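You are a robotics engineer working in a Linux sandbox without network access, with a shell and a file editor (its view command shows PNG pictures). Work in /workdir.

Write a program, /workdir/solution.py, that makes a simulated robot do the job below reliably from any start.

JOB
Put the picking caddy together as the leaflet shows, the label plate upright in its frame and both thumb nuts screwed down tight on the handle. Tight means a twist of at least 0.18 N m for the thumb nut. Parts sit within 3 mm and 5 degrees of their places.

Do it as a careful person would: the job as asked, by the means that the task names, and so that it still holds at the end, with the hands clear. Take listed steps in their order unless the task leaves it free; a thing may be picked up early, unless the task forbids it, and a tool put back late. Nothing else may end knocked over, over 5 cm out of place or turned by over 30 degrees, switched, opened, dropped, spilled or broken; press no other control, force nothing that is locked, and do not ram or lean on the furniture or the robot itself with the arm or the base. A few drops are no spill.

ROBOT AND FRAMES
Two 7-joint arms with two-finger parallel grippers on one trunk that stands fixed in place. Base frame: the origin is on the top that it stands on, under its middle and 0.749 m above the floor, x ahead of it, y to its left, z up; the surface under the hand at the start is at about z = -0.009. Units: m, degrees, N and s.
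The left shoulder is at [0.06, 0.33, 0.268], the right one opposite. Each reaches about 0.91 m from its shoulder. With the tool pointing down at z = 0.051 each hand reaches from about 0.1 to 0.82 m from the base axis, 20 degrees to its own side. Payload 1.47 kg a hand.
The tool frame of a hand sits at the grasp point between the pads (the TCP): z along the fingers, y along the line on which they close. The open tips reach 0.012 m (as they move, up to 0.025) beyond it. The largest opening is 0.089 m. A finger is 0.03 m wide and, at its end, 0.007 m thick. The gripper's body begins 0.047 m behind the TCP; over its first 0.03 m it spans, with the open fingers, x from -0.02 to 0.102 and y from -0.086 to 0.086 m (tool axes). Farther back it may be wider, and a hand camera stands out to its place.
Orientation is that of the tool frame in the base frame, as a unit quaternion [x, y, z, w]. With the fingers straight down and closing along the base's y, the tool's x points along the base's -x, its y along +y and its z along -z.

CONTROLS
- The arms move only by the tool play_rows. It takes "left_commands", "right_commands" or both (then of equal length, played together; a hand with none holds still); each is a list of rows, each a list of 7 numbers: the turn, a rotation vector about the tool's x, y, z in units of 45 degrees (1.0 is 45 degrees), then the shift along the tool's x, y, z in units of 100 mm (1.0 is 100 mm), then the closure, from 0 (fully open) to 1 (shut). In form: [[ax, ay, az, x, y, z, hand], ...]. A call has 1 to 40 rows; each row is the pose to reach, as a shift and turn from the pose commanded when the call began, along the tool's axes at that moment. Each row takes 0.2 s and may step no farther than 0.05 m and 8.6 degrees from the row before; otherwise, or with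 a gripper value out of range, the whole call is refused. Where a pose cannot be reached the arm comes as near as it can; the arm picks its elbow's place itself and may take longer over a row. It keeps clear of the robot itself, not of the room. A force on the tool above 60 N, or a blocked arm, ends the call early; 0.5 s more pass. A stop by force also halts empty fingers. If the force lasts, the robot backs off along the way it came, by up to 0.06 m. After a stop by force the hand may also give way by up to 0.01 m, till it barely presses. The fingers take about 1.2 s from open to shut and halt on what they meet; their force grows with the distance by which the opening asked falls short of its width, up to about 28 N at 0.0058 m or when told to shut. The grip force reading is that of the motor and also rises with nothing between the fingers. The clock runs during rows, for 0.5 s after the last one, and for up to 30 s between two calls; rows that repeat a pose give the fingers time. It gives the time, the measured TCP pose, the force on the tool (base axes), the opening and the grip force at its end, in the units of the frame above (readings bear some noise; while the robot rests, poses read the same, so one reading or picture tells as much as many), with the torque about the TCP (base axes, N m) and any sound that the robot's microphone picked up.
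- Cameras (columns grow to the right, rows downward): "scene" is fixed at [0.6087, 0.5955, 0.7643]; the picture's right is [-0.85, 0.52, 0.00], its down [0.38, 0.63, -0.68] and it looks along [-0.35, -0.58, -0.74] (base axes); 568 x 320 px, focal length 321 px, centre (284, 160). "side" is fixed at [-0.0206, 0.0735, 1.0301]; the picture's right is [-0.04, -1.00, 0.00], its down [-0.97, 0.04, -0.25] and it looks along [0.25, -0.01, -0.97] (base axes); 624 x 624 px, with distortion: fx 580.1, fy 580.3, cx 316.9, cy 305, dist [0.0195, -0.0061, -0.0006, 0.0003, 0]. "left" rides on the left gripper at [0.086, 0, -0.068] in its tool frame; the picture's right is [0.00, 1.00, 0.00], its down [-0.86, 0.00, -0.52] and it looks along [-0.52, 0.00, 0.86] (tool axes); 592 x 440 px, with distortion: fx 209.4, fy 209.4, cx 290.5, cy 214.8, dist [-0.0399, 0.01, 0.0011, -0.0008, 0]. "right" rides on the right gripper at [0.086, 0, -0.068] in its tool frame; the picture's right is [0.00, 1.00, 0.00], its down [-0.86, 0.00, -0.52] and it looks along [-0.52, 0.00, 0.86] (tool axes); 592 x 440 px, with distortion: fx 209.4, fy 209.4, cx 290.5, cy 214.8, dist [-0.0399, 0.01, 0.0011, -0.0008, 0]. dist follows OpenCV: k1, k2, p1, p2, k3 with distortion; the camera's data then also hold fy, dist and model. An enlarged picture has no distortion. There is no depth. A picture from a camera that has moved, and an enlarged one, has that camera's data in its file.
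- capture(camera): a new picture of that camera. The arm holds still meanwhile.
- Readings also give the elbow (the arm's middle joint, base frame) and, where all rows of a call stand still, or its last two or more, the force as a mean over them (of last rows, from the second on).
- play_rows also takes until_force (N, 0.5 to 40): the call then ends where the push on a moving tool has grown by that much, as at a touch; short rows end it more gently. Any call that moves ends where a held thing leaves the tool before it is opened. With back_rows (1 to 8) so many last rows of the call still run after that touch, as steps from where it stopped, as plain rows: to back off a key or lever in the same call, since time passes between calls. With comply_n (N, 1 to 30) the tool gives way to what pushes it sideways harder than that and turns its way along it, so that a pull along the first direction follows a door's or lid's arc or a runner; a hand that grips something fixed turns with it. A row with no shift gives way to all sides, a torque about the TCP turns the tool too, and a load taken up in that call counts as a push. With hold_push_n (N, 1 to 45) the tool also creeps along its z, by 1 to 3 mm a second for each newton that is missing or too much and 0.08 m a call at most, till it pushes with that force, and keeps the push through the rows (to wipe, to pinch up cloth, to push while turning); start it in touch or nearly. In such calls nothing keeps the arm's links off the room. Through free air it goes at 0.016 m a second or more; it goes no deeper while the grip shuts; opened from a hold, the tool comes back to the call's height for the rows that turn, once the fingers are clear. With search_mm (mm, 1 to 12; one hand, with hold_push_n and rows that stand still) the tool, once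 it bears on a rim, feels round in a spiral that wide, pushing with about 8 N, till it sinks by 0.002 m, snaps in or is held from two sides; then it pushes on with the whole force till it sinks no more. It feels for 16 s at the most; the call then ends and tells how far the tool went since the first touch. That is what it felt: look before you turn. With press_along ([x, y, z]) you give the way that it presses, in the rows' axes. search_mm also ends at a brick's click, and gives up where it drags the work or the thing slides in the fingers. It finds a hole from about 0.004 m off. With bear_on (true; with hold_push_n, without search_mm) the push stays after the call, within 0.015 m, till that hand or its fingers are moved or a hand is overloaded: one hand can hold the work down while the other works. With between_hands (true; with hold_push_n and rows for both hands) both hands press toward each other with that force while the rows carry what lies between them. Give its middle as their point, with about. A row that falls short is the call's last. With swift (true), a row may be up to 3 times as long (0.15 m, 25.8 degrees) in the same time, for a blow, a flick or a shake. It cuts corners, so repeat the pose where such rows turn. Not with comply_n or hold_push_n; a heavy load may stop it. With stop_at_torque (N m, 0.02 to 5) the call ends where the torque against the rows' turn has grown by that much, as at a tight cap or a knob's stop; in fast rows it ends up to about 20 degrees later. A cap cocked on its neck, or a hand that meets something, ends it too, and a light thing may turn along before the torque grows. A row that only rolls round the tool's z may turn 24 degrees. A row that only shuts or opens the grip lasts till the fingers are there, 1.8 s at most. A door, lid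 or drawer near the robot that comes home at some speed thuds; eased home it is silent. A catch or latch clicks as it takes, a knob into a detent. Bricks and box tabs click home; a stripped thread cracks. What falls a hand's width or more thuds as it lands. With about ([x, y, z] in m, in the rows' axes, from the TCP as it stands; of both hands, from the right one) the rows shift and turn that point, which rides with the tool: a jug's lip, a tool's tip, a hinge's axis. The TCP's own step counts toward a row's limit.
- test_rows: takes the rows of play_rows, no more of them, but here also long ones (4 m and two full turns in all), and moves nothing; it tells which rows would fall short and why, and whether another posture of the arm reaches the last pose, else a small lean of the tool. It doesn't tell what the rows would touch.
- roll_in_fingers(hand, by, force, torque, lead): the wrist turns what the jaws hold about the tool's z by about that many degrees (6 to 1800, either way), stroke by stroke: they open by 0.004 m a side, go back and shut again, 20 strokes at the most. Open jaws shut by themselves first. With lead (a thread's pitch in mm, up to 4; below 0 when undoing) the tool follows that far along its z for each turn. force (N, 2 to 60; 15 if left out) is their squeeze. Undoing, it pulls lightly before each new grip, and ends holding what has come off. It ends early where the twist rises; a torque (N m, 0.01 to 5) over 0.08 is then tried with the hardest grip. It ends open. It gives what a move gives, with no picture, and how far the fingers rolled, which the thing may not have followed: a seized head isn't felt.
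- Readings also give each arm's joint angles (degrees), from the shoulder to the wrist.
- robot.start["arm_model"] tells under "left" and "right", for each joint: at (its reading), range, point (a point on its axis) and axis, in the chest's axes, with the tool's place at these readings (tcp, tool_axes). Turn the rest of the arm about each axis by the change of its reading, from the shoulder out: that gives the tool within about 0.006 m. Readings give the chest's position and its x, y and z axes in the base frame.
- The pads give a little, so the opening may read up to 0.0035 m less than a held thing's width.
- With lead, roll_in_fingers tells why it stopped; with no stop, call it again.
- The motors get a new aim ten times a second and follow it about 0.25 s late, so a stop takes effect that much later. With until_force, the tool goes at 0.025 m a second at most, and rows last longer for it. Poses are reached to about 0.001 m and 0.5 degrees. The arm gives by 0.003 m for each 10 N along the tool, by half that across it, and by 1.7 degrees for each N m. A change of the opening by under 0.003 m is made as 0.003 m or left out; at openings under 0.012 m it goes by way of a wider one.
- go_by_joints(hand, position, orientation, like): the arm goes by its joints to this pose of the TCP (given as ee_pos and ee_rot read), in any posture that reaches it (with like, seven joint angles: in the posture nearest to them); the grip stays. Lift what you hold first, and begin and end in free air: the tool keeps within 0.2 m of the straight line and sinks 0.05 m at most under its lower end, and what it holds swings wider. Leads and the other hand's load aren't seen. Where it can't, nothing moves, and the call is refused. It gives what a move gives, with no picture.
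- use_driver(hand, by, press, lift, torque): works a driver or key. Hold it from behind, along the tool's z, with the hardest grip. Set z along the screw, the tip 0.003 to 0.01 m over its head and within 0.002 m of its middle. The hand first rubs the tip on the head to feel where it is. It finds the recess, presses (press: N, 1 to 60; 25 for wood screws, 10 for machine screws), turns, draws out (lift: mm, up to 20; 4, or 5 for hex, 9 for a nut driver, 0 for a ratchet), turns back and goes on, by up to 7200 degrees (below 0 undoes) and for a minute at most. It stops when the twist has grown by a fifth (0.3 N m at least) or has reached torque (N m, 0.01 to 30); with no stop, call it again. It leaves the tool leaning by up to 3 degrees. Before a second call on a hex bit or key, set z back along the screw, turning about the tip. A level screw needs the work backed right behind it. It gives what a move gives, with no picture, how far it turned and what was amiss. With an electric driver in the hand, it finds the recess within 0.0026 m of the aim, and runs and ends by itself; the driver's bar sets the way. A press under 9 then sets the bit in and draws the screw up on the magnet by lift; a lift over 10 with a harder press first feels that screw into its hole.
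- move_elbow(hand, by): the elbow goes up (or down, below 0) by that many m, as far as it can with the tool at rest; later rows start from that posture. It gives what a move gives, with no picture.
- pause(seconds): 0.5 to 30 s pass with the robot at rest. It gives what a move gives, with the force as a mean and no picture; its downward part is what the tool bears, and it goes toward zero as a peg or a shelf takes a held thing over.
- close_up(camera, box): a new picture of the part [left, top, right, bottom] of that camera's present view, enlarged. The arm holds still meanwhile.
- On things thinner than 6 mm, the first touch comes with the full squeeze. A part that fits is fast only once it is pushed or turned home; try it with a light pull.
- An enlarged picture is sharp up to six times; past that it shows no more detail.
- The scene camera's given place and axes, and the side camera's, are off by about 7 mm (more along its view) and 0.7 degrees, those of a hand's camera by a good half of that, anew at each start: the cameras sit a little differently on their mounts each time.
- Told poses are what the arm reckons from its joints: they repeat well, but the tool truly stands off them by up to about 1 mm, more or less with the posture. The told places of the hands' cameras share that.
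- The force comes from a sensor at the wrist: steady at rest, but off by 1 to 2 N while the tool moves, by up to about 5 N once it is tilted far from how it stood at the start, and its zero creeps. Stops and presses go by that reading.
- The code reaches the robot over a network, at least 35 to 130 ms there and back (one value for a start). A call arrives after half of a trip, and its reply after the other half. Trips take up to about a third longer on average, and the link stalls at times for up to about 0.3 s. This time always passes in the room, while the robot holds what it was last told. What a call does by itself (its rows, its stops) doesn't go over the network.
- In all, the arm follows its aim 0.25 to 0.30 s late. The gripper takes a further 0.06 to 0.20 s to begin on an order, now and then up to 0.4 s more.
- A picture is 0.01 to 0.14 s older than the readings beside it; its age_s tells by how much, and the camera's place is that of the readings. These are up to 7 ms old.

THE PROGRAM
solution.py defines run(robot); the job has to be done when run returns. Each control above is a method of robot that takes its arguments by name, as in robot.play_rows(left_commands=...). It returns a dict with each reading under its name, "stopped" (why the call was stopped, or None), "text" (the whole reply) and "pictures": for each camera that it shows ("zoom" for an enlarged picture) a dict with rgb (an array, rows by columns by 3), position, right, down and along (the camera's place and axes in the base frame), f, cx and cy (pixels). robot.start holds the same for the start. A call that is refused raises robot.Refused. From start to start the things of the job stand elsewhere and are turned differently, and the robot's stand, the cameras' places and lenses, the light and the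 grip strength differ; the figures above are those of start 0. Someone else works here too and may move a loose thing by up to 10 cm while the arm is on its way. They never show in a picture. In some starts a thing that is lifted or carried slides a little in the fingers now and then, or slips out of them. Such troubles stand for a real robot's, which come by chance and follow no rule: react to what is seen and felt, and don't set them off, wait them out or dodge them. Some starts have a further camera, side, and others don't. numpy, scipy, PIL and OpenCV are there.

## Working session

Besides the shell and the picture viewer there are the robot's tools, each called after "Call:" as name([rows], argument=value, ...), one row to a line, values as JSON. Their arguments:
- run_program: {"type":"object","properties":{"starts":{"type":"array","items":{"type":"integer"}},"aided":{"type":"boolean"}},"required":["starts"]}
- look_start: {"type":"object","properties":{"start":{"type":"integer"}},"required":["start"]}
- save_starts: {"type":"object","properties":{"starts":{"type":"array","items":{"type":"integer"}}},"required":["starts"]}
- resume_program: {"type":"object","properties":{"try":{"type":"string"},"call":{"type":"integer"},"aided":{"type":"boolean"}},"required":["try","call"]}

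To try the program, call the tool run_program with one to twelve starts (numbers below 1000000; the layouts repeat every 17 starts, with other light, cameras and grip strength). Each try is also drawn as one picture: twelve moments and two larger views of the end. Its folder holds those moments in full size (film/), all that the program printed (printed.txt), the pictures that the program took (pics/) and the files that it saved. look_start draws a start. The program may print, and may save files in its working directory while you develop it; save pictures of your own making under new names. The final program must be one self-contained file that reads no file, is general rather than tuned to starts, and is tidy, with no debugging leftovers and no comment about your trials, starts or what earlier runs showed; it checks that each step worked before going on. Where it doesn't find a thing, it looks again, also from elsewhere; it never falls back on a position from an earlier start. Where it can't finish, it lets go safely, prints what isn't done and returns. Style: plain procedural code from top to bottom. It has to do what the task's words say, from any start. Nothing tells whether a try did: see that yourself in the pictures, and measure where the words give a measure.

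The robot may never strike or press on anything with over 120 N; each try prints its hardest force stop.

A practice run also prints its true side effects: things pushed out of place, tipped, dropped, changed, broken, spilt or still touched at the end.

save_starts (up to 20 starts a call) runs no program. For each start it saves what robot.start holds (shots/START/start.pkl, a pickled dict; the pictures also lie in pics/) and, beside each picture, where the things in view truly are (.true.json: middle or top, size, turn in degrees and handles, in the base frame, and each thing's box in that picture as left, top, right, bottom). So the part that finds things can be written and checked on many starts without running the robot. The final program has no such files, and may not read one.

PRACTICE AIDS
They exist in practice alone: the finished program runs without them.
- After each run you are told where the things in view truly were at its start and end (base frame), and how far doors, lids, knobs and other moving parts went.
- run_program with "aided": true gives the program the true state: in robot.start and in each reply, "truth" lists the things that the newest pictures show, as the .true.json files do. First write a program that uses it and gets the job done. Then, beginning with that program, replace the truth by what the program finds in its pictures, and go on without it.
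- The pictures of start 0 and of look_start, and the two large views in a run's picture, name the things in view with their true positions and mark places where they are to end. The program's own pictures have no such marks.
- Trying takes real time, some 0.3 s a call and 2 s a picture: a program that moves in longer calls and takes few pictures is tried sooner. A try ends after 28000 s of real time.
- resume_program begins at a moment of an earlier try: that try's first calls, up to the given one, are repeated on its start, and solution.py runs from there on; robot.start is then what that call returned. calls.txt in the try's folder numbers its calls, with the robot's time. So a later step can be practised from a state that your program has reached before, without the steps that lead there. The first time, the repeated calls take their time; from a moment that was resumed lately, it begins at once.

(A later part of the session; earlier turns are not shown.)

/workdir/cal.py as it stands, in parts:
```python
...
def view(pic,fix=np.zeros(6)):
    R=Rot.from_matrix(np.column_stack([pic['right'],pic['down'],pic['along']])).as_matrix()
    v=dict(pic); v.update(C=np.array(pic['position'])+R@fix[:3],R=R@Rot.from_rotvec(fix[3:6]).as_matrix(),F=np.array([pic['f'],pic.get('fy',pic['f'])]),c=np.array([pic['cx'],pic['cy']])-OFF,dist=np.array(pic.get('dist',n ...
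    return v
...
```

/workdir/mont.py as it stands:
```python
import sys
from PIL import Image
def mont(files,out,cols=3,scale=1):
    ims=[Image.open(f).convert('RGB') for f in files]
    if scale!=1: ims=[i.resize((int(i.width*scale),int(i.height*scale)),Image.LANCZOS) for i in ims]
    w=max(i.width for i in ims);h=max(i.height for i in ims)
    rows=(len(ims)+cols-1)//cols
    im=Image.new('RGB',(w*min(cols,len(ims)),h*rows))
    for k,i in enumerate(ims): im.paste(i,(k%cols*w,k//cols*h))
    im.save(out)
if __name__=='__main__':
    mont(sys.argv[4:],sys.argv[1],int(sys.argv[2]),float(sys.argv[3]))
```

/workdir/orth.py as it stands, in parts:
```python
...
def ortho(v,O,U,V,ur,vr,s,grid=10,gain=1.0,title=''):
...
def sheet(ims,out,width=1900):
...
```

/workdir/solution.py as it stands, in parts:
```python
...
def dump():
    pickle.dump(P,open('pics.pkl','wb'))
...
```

View /workdir/pics/m.png

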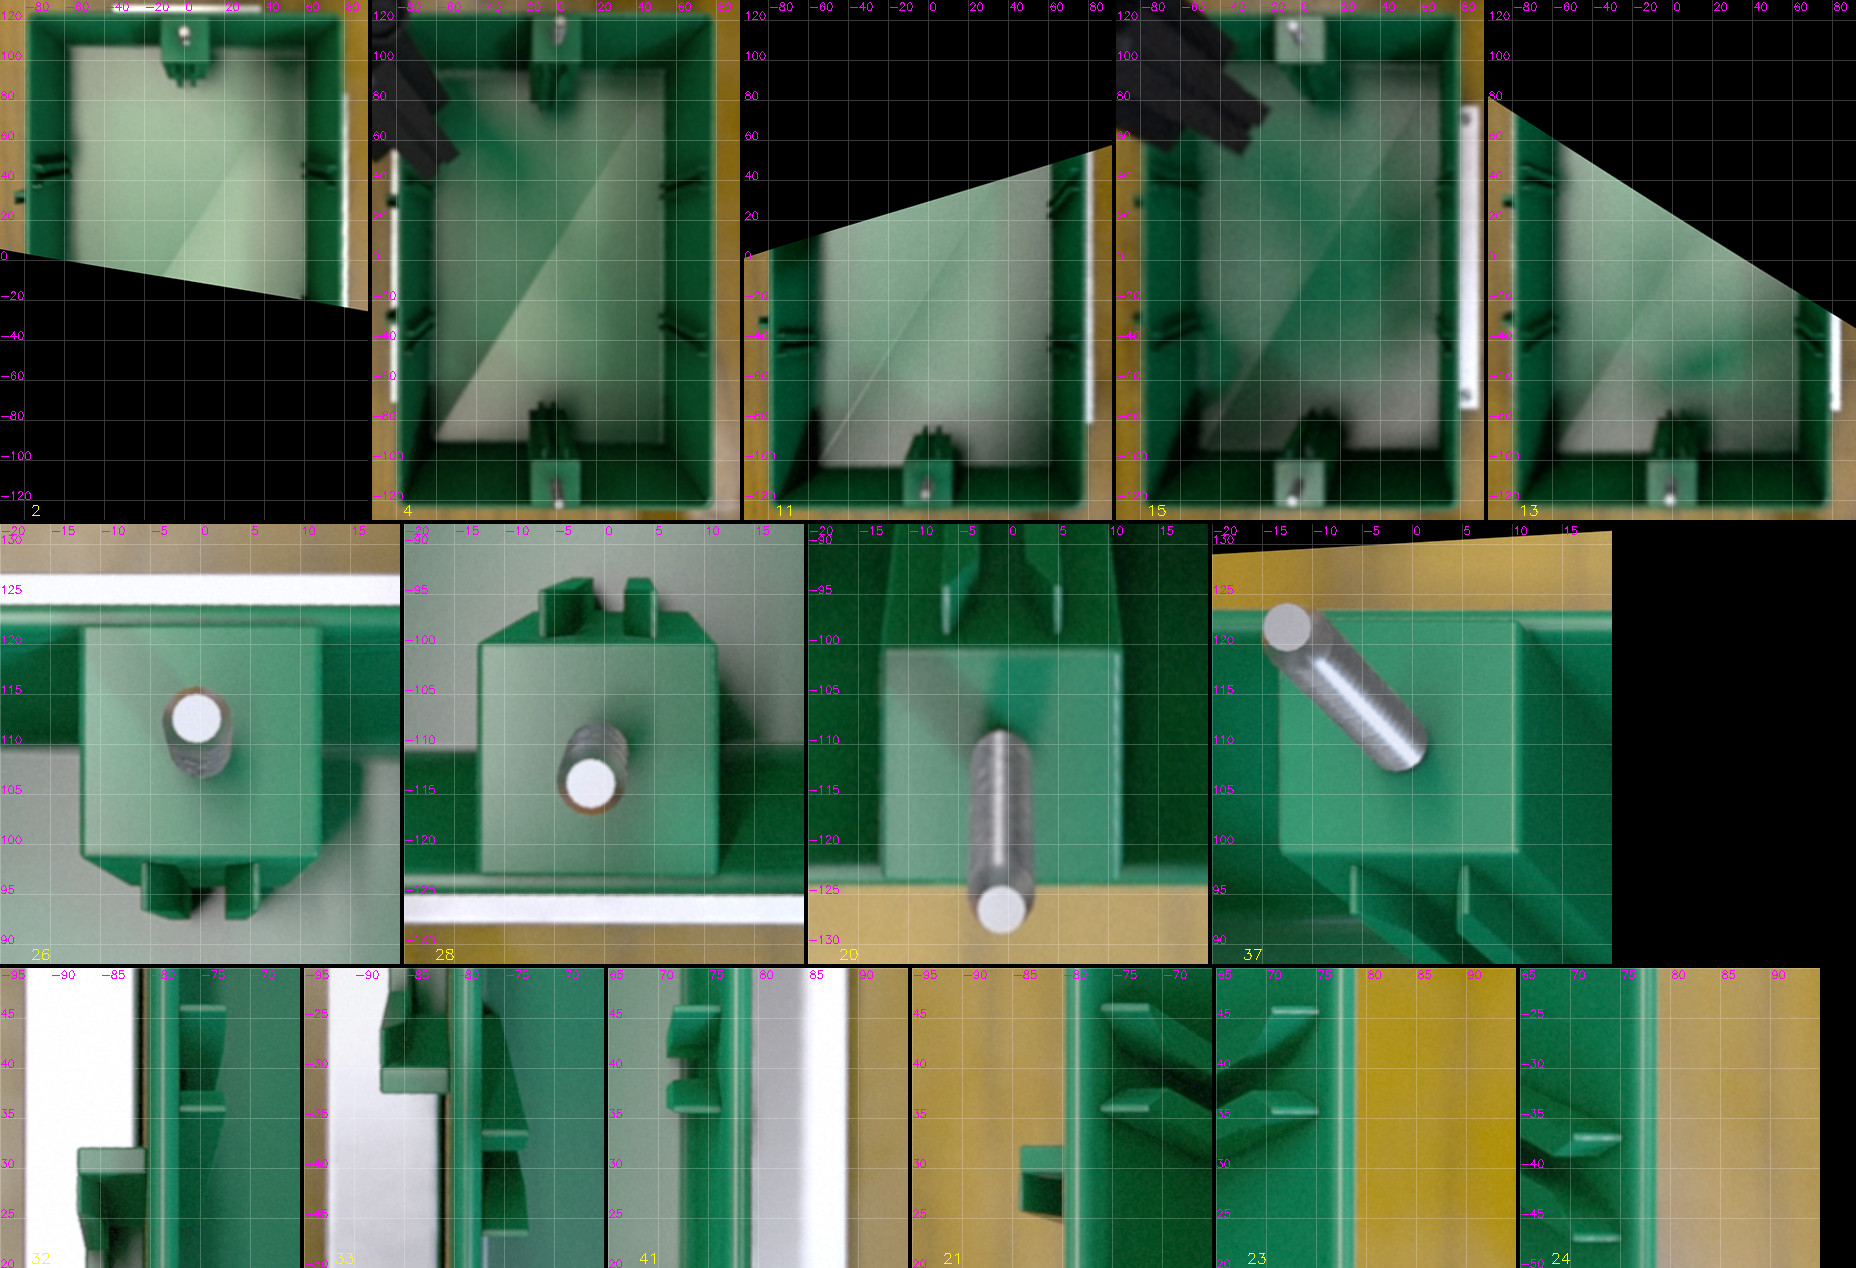

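```bash
cd /workdir; cat > t2.py <<'E'
from orth import *
P=pickle.load(open('runs/006_start11/pics.pkl','rb')); FIX=pickle.load(open('fix11.pkl','rb'))
V=[view(p,FIX[p['hand']]) for p in P]
ims=[]
for i in (81,):
    p,R=P[i]['other']; ims.append(ortho(V[i],p,R[:,0],-R[:,2],(-80,140),(-40,190),2.4,20,1.6,title='%d w %.3f'%(i,P[i]['ow'])))
for i in (83,84,85,86):
    p,R=P[i]['other']; ims.append(ortho(V[i],p+R[:,0]*0.012,R[:,1],-R[:,2],(-20,110),(-40,190),2.4,20,1.6,title='%d w %.3f'%(i,P[i]['ow'])))
for i in (8,17):
    p,R=P[i]['pose']; ims.append(ortho(V[i],p+R[:,0]*0.015,R[:,1],R[:,2],(-20,20),(-20,35),9,5,2.2,title='%d'%(i)))
A=Rot.from_euler('z',-4,degrees=True).as_matrix(); ex,ey,ez=A.T
ims.append(ortho(V[53],np.array([0.259,0.241,-0.003]),ey,ez,(-40,40),(0,60),6,5,1.3))
ims.append(ortho(V[48],np.array([0.364,0.179,-0.003]),ex,ez,(-45,45),(0,75),6,5,1.3))
for i in (60,61): ims.append(ortho(V[i],np.array([0.37,-0.293,-0.003])+ex*0.002,ey,ez,(-105,60),(0,78),5,10,2))
sheet(ims,'pics/m.png')
E
python3 t2.py
```

```text
(no output)
```

View /workdir/pics/m.png

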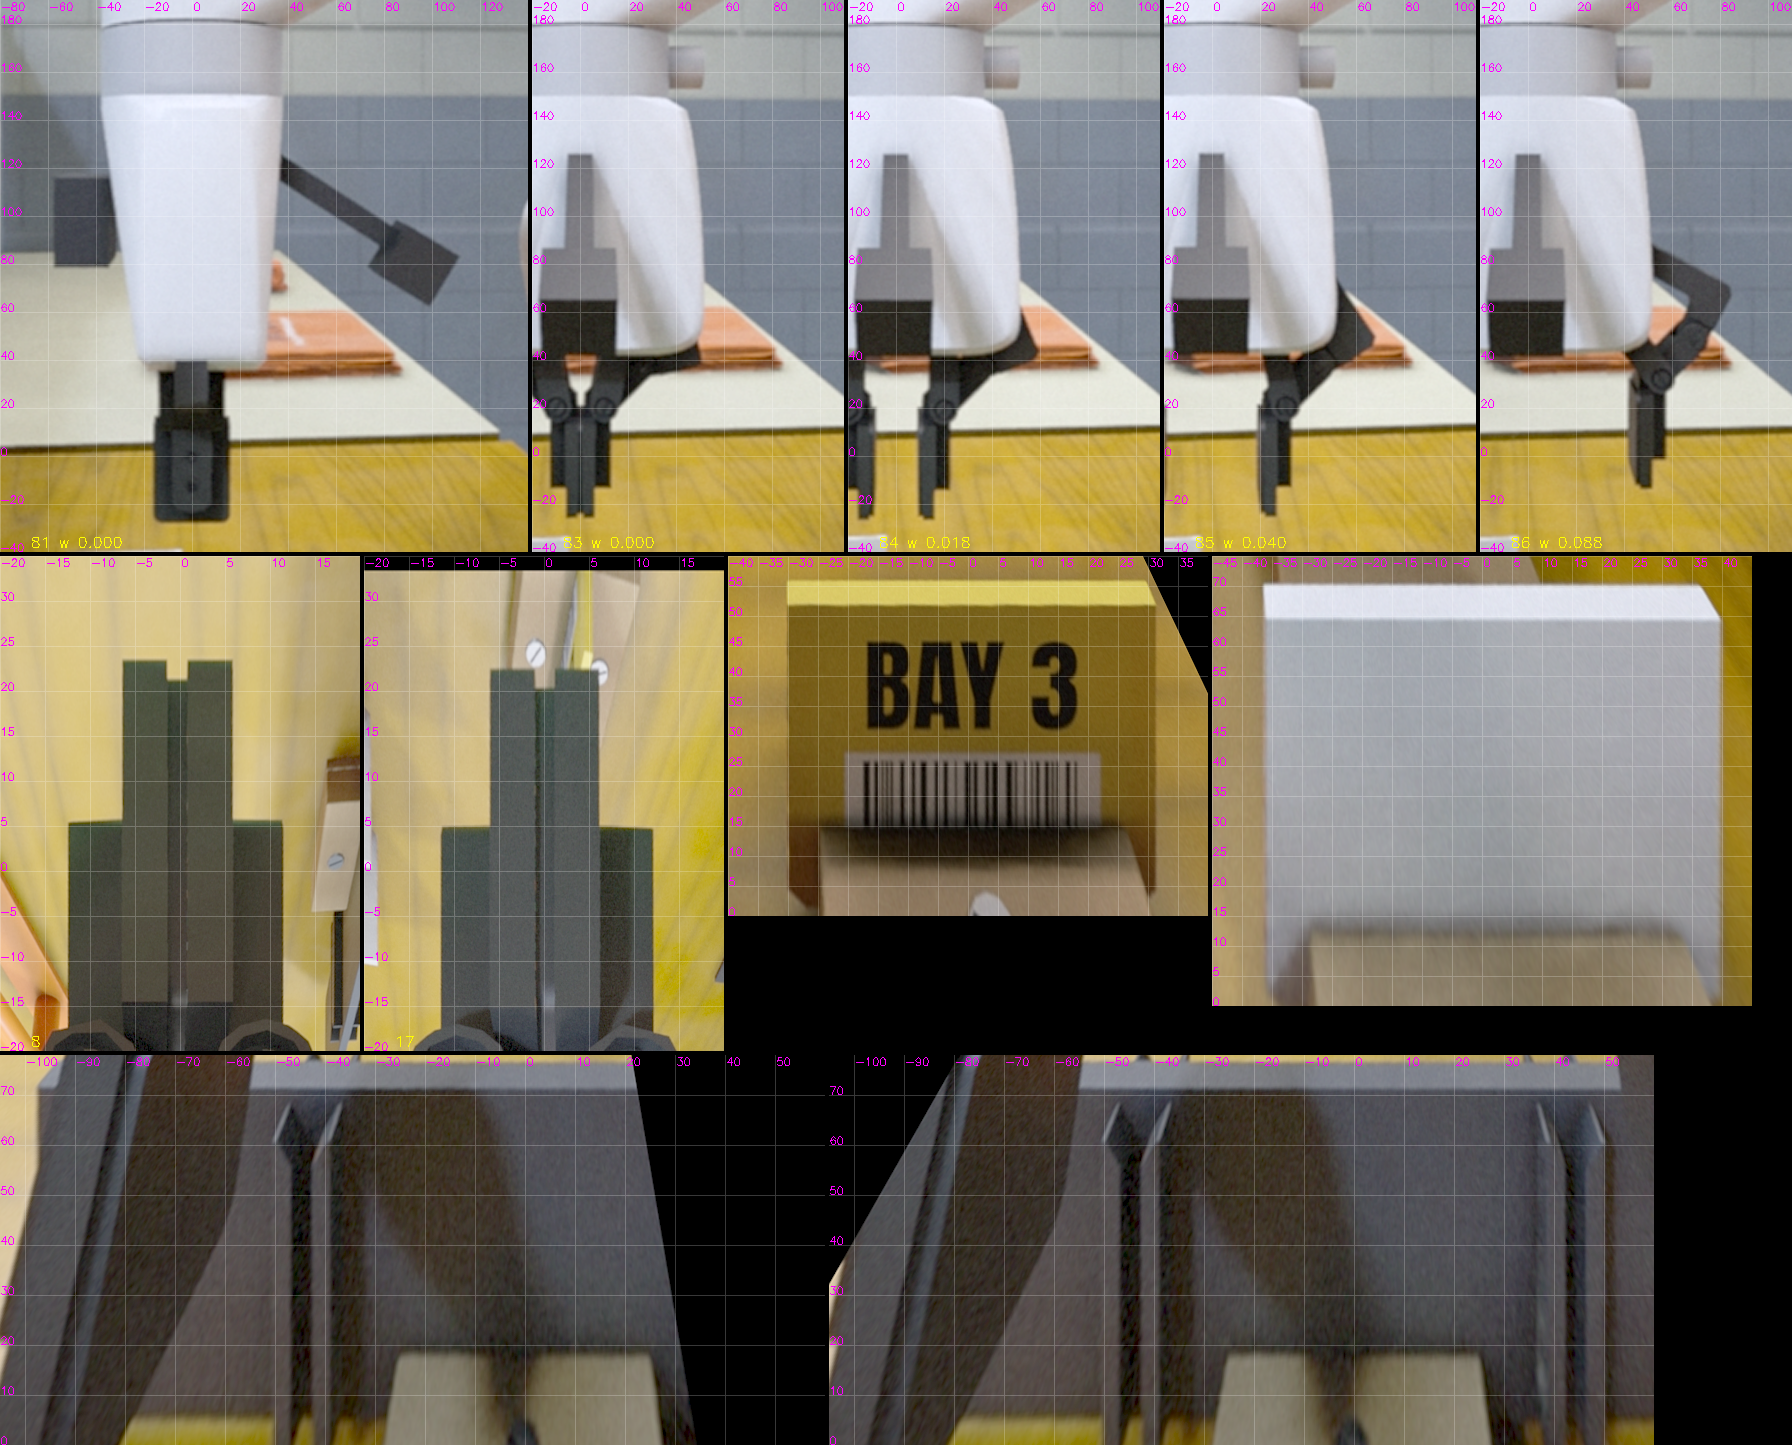

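```bash
cd /workdir; df -h . | tail -1; mkdir -p src; cat > src/10_base.py <<'E'
"""Put the picking caddy together: partition, dividers, label, handle, thumb nuts."""
from itertools import product
from types import SimpleNamespace

import cv2
import numpy as np
from scipy.optimize import least_squares
from scipy.spatial.transform import Rotation

MM = 0.001
HANDS = ("left", "right")
OTHER = {"left": "right", "right": "left"}
SIDE = {"left": 1, "right": -1}
SHOULDER = {"left": np.array([0.06, 0.33]), "right": np.array([0.06, -0.33])}
WIDEST = 0.0888


class Setback(Exception):
    """A step did not come out as it should."""


# ---------------------------------------------------------------- poses (4 x 4 matrices)

def shift(x=0.0, y=0.0, z=0.0):
    pose = np.eye(4)
    pose[:3, 3] = x, y, z
    return pose


def turn(x=0.0, y=0.0, z=0.0):
    """The pose for a rotation vector in degrees."""
    pose = np.eye(4)
    pose[:3, :3] = Rotation.from_rotvec([x, y, z], degrees=True).as_matrix()
    return pose


def twist(pose):
    """The rotation vector of a pose, in degrees."""
    return Rotation.from_matrix(pose[:3, :3]).as_rotvec(degrees=True)


def inv(pose):
    return np.linalg.inv(pose)


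def placed(pose, points):
    return np.asarray(points) @ pose[:3, :3].T + pose[:3, 3]


def heading(pose):
    return np.degrees(np.arctan2(pose[1, 0], pose[0, 0]))


def apart(a, b):
    """Distance and angle between two poses."""
    return np.linalg.norm(a[:3, 3] - b[:3, 3]), np.linalg.norm(twist(inv(a) @ b))


def unit(vectors):
    return vectors / (np.linalg.norm(vectors, axis=-1, keepdims=True) + 1e-12)


DOWN = turn(y=180)
MOUNT = shift(0.087, 0, -0.068) @ turn(y=-31) @ turn(z=90)
E
cat > src/30_motion.py <<'E'


# ---------------------------------------------------------------- moving the arms

def tool(job, hand):
    """The measured pose of a hand."""
    pose = shift(*job.reading[hand + "_ee_pos"])
    pose[:3, :3] = Rotation.from_quat(job.reading[hand + "_ee_rot"]).as_matrix()
    return pose


def as_rows(job, hand, poses):
    closure = 1 - job.opening[hand] / WIDEST
    steps = [inv(job.aim[hand]) @ pose for pose in poses]
    return {hand + "_commands": [np.r_[twist(s) / 45, s[:3, 3] * 10, closure].tolist() for s in steps]}


def subdivide(start, path, stride):
    """Cut a path into rows that the robot takes."""
    poses = []
    for end in path:
        distance, angle = apart(start, end)
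        count = int(max(distance / stride, angle / 7.5)) + 1
        for part in np.arange(1, count + 1) / count:
            poses.append(shift(*(end - start)[:3, 3] * part) @ start @ turn(*twist(inv(start) @ end) * part))
        start = end
    return poses


def play(job, hand, poses, **options):
    """Play poses as rows; give the reason for a stop, or None."""
    for first in range(0, len(poses), 22):
        rows = poses[first:first + 22]
        job.reading = job.robot.play_rows(**as_rows(job, hand, rows), **options)
        distance, angle = apart(rows[-1], tool(job, hand))
        followed = not job.reading["stopped"] and distance < 2.5 * MM and angle < 1.5
        job.aim[hand] = rows[-1] if followed else tool(job, hand)
        if job.reading["stopped"]:
            return job.reading["stopped"]
    return None


def follow(job, hand, path, stride=0.035, **options):
    return play(job, hand, subdivide(job.aim[hand], path, stride) + [path[-1]], **options)


def grip(job, hand, opening):
    job.opening[hand] = opening
    play(job, hand, [job.aim[hand]] * 4)


def to_polar(hand, pose):
    """Radius and bearing from the shoulder, height, spin against the bearing, and lean."""
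    x, y = pose[:2, 3] - SHOULDER[hand]
    axis = np.cross([0, 0, -1], pose[:3, 2])
    lean = unit(axis) * np.degrees(np.arctan2(np.linalg.norm(axis), -pose[2, 2]))
    bearing = np.degrees(np.arctan2(y, x))
    spin = (heading(turn(*-lean) @ pose @ DOWN) - bearing) % 360
    return np.array([np.hypot(x, y), bearing, pose[2, 3], spin, lean[0], lean[1]])


def from_polar(hand, polar):
    radius, bearing, height, spin, *lean = polar
    x, y = SHOULDER[hand] + radius * turn(z=bearing)[:2, 0]
    return shift(x, y, height) @ turn(*lean) @ turn(z=spin + bearing) @ DOWN


def arc(hand, start, end):
    """A path round the shoulder on which the wrist stays within its range."""
    a, b = to_polar(hand, start), to_polar(hand, end)
    count = int(max(abs(b[1] - a[1]) / 20, abs(b[3] + b[1] - a[3] - a[1]) / 50)) + 1
    return [from_polar(hand, a + (b - a) * k / count) for k in range(1, count + 1)]


def parked(hand):
    return from_polar(hand, [0.38, 70 * SIDE[hand], 0.32, 180, 0, 0])
E
cat > src/90_run.py <<'E'


def run(robot):
    job = SimpleNamespace(robot=robot, reading=robot.start, opening=dict.fromkeys(HANDS, WIDEST))
    job.aim = {hand: tool(job, hand) for hand in HANDS}
    for hand in HANDS:
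        up = shift(z=max(0.32 - job.aim[hand][2, 3], 0.001)) @ job.aim[hand]
        follow(job, hand, [up])
        print(hand, to_polar(hand, up).round(2), job.reading[hand + '_joint angles'])
        q7 = job.reading[hand + '_joint angles'][6]
        follow(job, hand, [up @ turn(z=q7 * SIDE[hand] / 3)])
        follow(job, hand, arc(hand, job.aim[hand], parked(hand)))
        print(job.reading[hand + '_joint angles'])
        job.reading = robot.move_elbow(hand=hand, by=0.2)
        print(job.reading[hand + '_joint angles'], job.reading['stopped'], apart(job.aim[hand], tool(job, hand)))
    for hand in HANDS:
        side = SIDE[hand]
        for x, y, z, yaw, pitch in [(0.25, 0.62, 0.40, 200, 10), (0.33, 0.50, 0.40, 110, 15), (0.38, 0.42, 0.40, 50, 15), (0.42, 0.36, 0.40, 180, 20), (0.40, 0.28, 0.40, 290, 20),
                                    (0.32, 0.16, 0.40, 270, 25), (0.27, 0.12, 0.42, 200, 0), (0.30, 0.07, 0.40, 120, 20), (0.33, 0.05, 0.40, 20, 15)]:
            pose = shift(x, y * side, z) @ turn(z=yaw * side) @ DOWN @ turn(y=pitch) @ shift(*-MOUNT[:3, 3])
            s = follow(job, hand, arc(hand, job.aim[hand], pose))
            e = inv(pose) @ tool(job, hand)
            print(s, (e[:3, 3] * 1000).round(1), twist(e).round(2), job.reading[hand + '_joint angles'])
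            robot.capture(camera=hand)
        follow(job, hand, arc(hand, job.aim[hand], parked(hand)))
E
cat > rec.py <<'E'


_run = run
def run(robot):
    import pickle, sys, traceback
    log = []
    def strip(r):
        r = dict(r); r['pictures'] = {k: {a: b for a, b in v.items() if a != 'rgb'} for k, v in r['pictures'].items()}; return r
    class Rec:
        start = robot.start; Refused = robot.Refused
        def __getattr__(self, name):
            def call(**k):
                try: r = getattr(robot, name)(**k)
                except robot.Refused as e:
                    log.append((name, k, str(e))); raise
                log.append((name, k, strip(r))); return r
            return call
    class Out:
        f = open('log.txt', 'w'); new = True
        def write(self, s):
            if self.new: self.f.write('[%d] ' % len(log))
            self.f.write(s); self.new = s.endswith('\n')
        def flush(self): self.f.flush()
    old, sys.stdout = sys.stdout, Out()
    try: _run(Rec())
    finally:
        sys.stdout.flush(); sys.stdout = old
        pickle.dump((strip(robot.start), log), open('rec.pkl', 'wb'))
        print(''.join(open('log.txt').readlines()[-1:])[:200])
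E
cat > build.sh <<'E'
cd /workdir; cat src/*.py > prog.py; cat prog.py rec.py > solution.py; python3 -m py_compile solution.py
E
sh build.sh
```

```text
/dev/vda        252G  1.6G   80G   2% /
```

Call:
run_program(starts=[2], aided=true)

```text
start 2: the program ran to its end; ended at 96 s after 49 calls; force stops 0; side effects: none; picture: runs/007_start2/film.png
truly, at the start (base frame, m): long partition middle [0.406, 0.0, 0.029], turned -96.0 degrees; short divider middle [0.431, 0.621, 0.028], turned -6.0 degrees; short divider middle [0.425, 0.571, 0.028], turned -6.0 degrees; short divider middle [0.42, 0.522, 0.028], turned -6.0 degrees; short divider middle [0.415, 0.472, 0.028], turned -6.0 degrees; label plate middle [0.311, 0.538, 0.021], turned -96.0 degrees; carry handle middle [0.195, -0.114, 0.023], turned 21.0 degrees; thumb nut middle [0.488, 0.043, -0.001], turned 23.0 degrees; thumb nut middle [0.583, 0.007, -0.001], turned -76.0 degrees; caddy tub middle [0.331, 0.285, 0.036], turned -96.0 degrees; leaflet middle [0.614, 0.359, 0.124], turned -98.0 degrees
truly, at the end (base frame, m): long partition middle [0.406, 0.0, 0.029], turned -96.0 degrees; short divider middle [0.431, 0.621, 0.028], turned -6.0 degrees; short divider middle [0.425, 0.571, 0.028], turned -6.0 degrees; short divider middle [0.42, 0.522, 0.028], turned -6.0 degrees; short divider middle [0.415, 0.472, 0.028], turned -6.0 degrees; label plate middle [0.311, 0.538, 0.021], turned -96.0 degrees; carry handle middle [0.195, -0.114, 0.023], turned 21.0 degrees; thumb nut middle [0.488, 0.043, -0.001], turned 23.0 degrees; thumb nut middle [0.583, 0.007, -0.001], turned -76.0 degrees
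[46] None [-0.  -0.4  0.4] [-0.01  0.05 -0.15] [42.1, -4.2, -10.6, 107.1, 10.9, 86.5, -130.0]
```

```bash
cd /workdir; d=$(ls -d runs/* | tail -1); cat $d/log.txt; python3 mont.py pics/m.png 6 0.5 $(ls $d/pics/*left.png $d/pics/*right.png | grep -v 000_)
```

```text
[1] left [  0.4   70.28   0.32 289.72   0.     0.  ] [-66.2, -15.4, -3.5, 117.7, -0.9, 77.6, 110.6]
[3] [-50.7, -20.2, -16.1, 121.2, -5.7, 78.2, 5.3]
[4] [-50.7, -20.2, -16.1, 121.2, -5.7, 78.2, 5.3] None (np.float64(0.0007382576961427152), np.float64(0.1249112669172977))
[5] right [5.6000e-01 4.4650e+01 3.2000e-01 3.1523e+02 0.0000e+00 1.1000e-01] [40.6, 16.6, 4.9, 80.9, -1.4, 82.7, -134.4]
[8] [-19.5, -27.0, -40.3, 120.7, -17.2, 80.7, 16.1]
[9] [-57.9, -19.6, -10.1, 121.2, -3.3, 78.0, 3.1] None (np.float64(0.0010736579178542117), np.float64(0.3274116649257552))
[10] None [ 0.4 -0.2  0.6] [-0.04  0.13 -0.01] [-43.0, -46.7, -19.5, 140.2, -8.1, 76.8, -36.4]
[12] None [0.1 0.2 0.1] [ 0.02  0.02 -0.21] [-6.0, -28.0, -36.8, 124.1, -2.3, 84.0, -108.2]
[14] None [-0.1 -0.1  0.3] [ 0.13 -0.09  0.14] [14.0, -7.9, -36.5, 108.6, 2.5, 90.9, -152.0]
[16] None [ 0.4 -0.6  0.3] [ 0.25  0.04 -0.07] [-14.0, -53.2, 4.8, 151.4, 8.0, 62.1, -12.9]
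[18] None [-0.5 -0.2  0.3] [0.22 0.23 0.1 ] [-59.3, -34.3, 66.7, 113.1, 12.4, 90.2, 110.1]
[20] None [ 0.5 -0.2 -0. ] [-0.25 -0.09  0.03] [-35.9, -45.0, 64.4, 116.8, 15.9, 94.8, 107.3]
[22] None [0.  0.2 0.3] [-0.13  0.09 -0.04] [7.2, -51.6, 31.4, 129.2, 24.2, 97.1, 51.2]
[24] None [ 0.  -0.2  0.8] [ 0.16 -0.14 -0.02] [31.0, -53.9, 6.4, 151.2, 14.5, 64.7, -28.5]
[26] None [0.2 0.1 0.3] [-0.14 -0.2  -0.12] [49.8, -4.3, -17.8, 107.1, 10.2, 86.4, -129.2]
[30] None [ 1.  -0.1  0.1] [0.02 0.02 0.  ] [-48.4, -45.3, -15.8, 140.2, -4.8, 76.4, -39.6]
[32] None [ 0.2  0.8 -0.2] [-0.06 -0.05 -0.21] [-14.8, -25.4, -30.2, 124.1, 1.4, 83.8, -112.3]
[34] None [-0.7  1.   0.1] [ 0.24 -0.03  0.16] [3.1, -6.6, -26.4, 108.2, 3.5, 91.2, -153.1]
[36] None [0.5 0.1 0.8] [-0.25  0.15  0.07] [-20.0, -53.7, 9.1, 151.2, 13.1, 62.8, -17.2]
[38] None [ 0.1 -0.3 -0.1] [ 0.08  0.   -0.14] [-66.0, -44.5, 66.9, 112.7, 20.5, 92.8, 101.6]
[40] None [ 0.1 -0.5  0.8] [-0.06 -0.09 -0.1 ] [-42.0, -53.6, 64.6, 116.0, 22.2, 97.9, 99.9]
[42] None [0.2 0.4 0.5] [ 0.23 -0.04 -0.19] [1.5, -54.6, 33.4, 129.0, 27.2, 99.3, 47.0]
[44] None [ 0.2 -0.1  0.1] [ 0.18 -0.07  0.08] [25.0, -54.4, 10.3, 150.7, 19.3, 66.4, -32.7]
[46] None [-0.  -0.4  0.4] [-0.01  0.05 -0.15] [42.1, -4.2, -10.6, 107.1, 10.9, 86.5, -130.0]
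```

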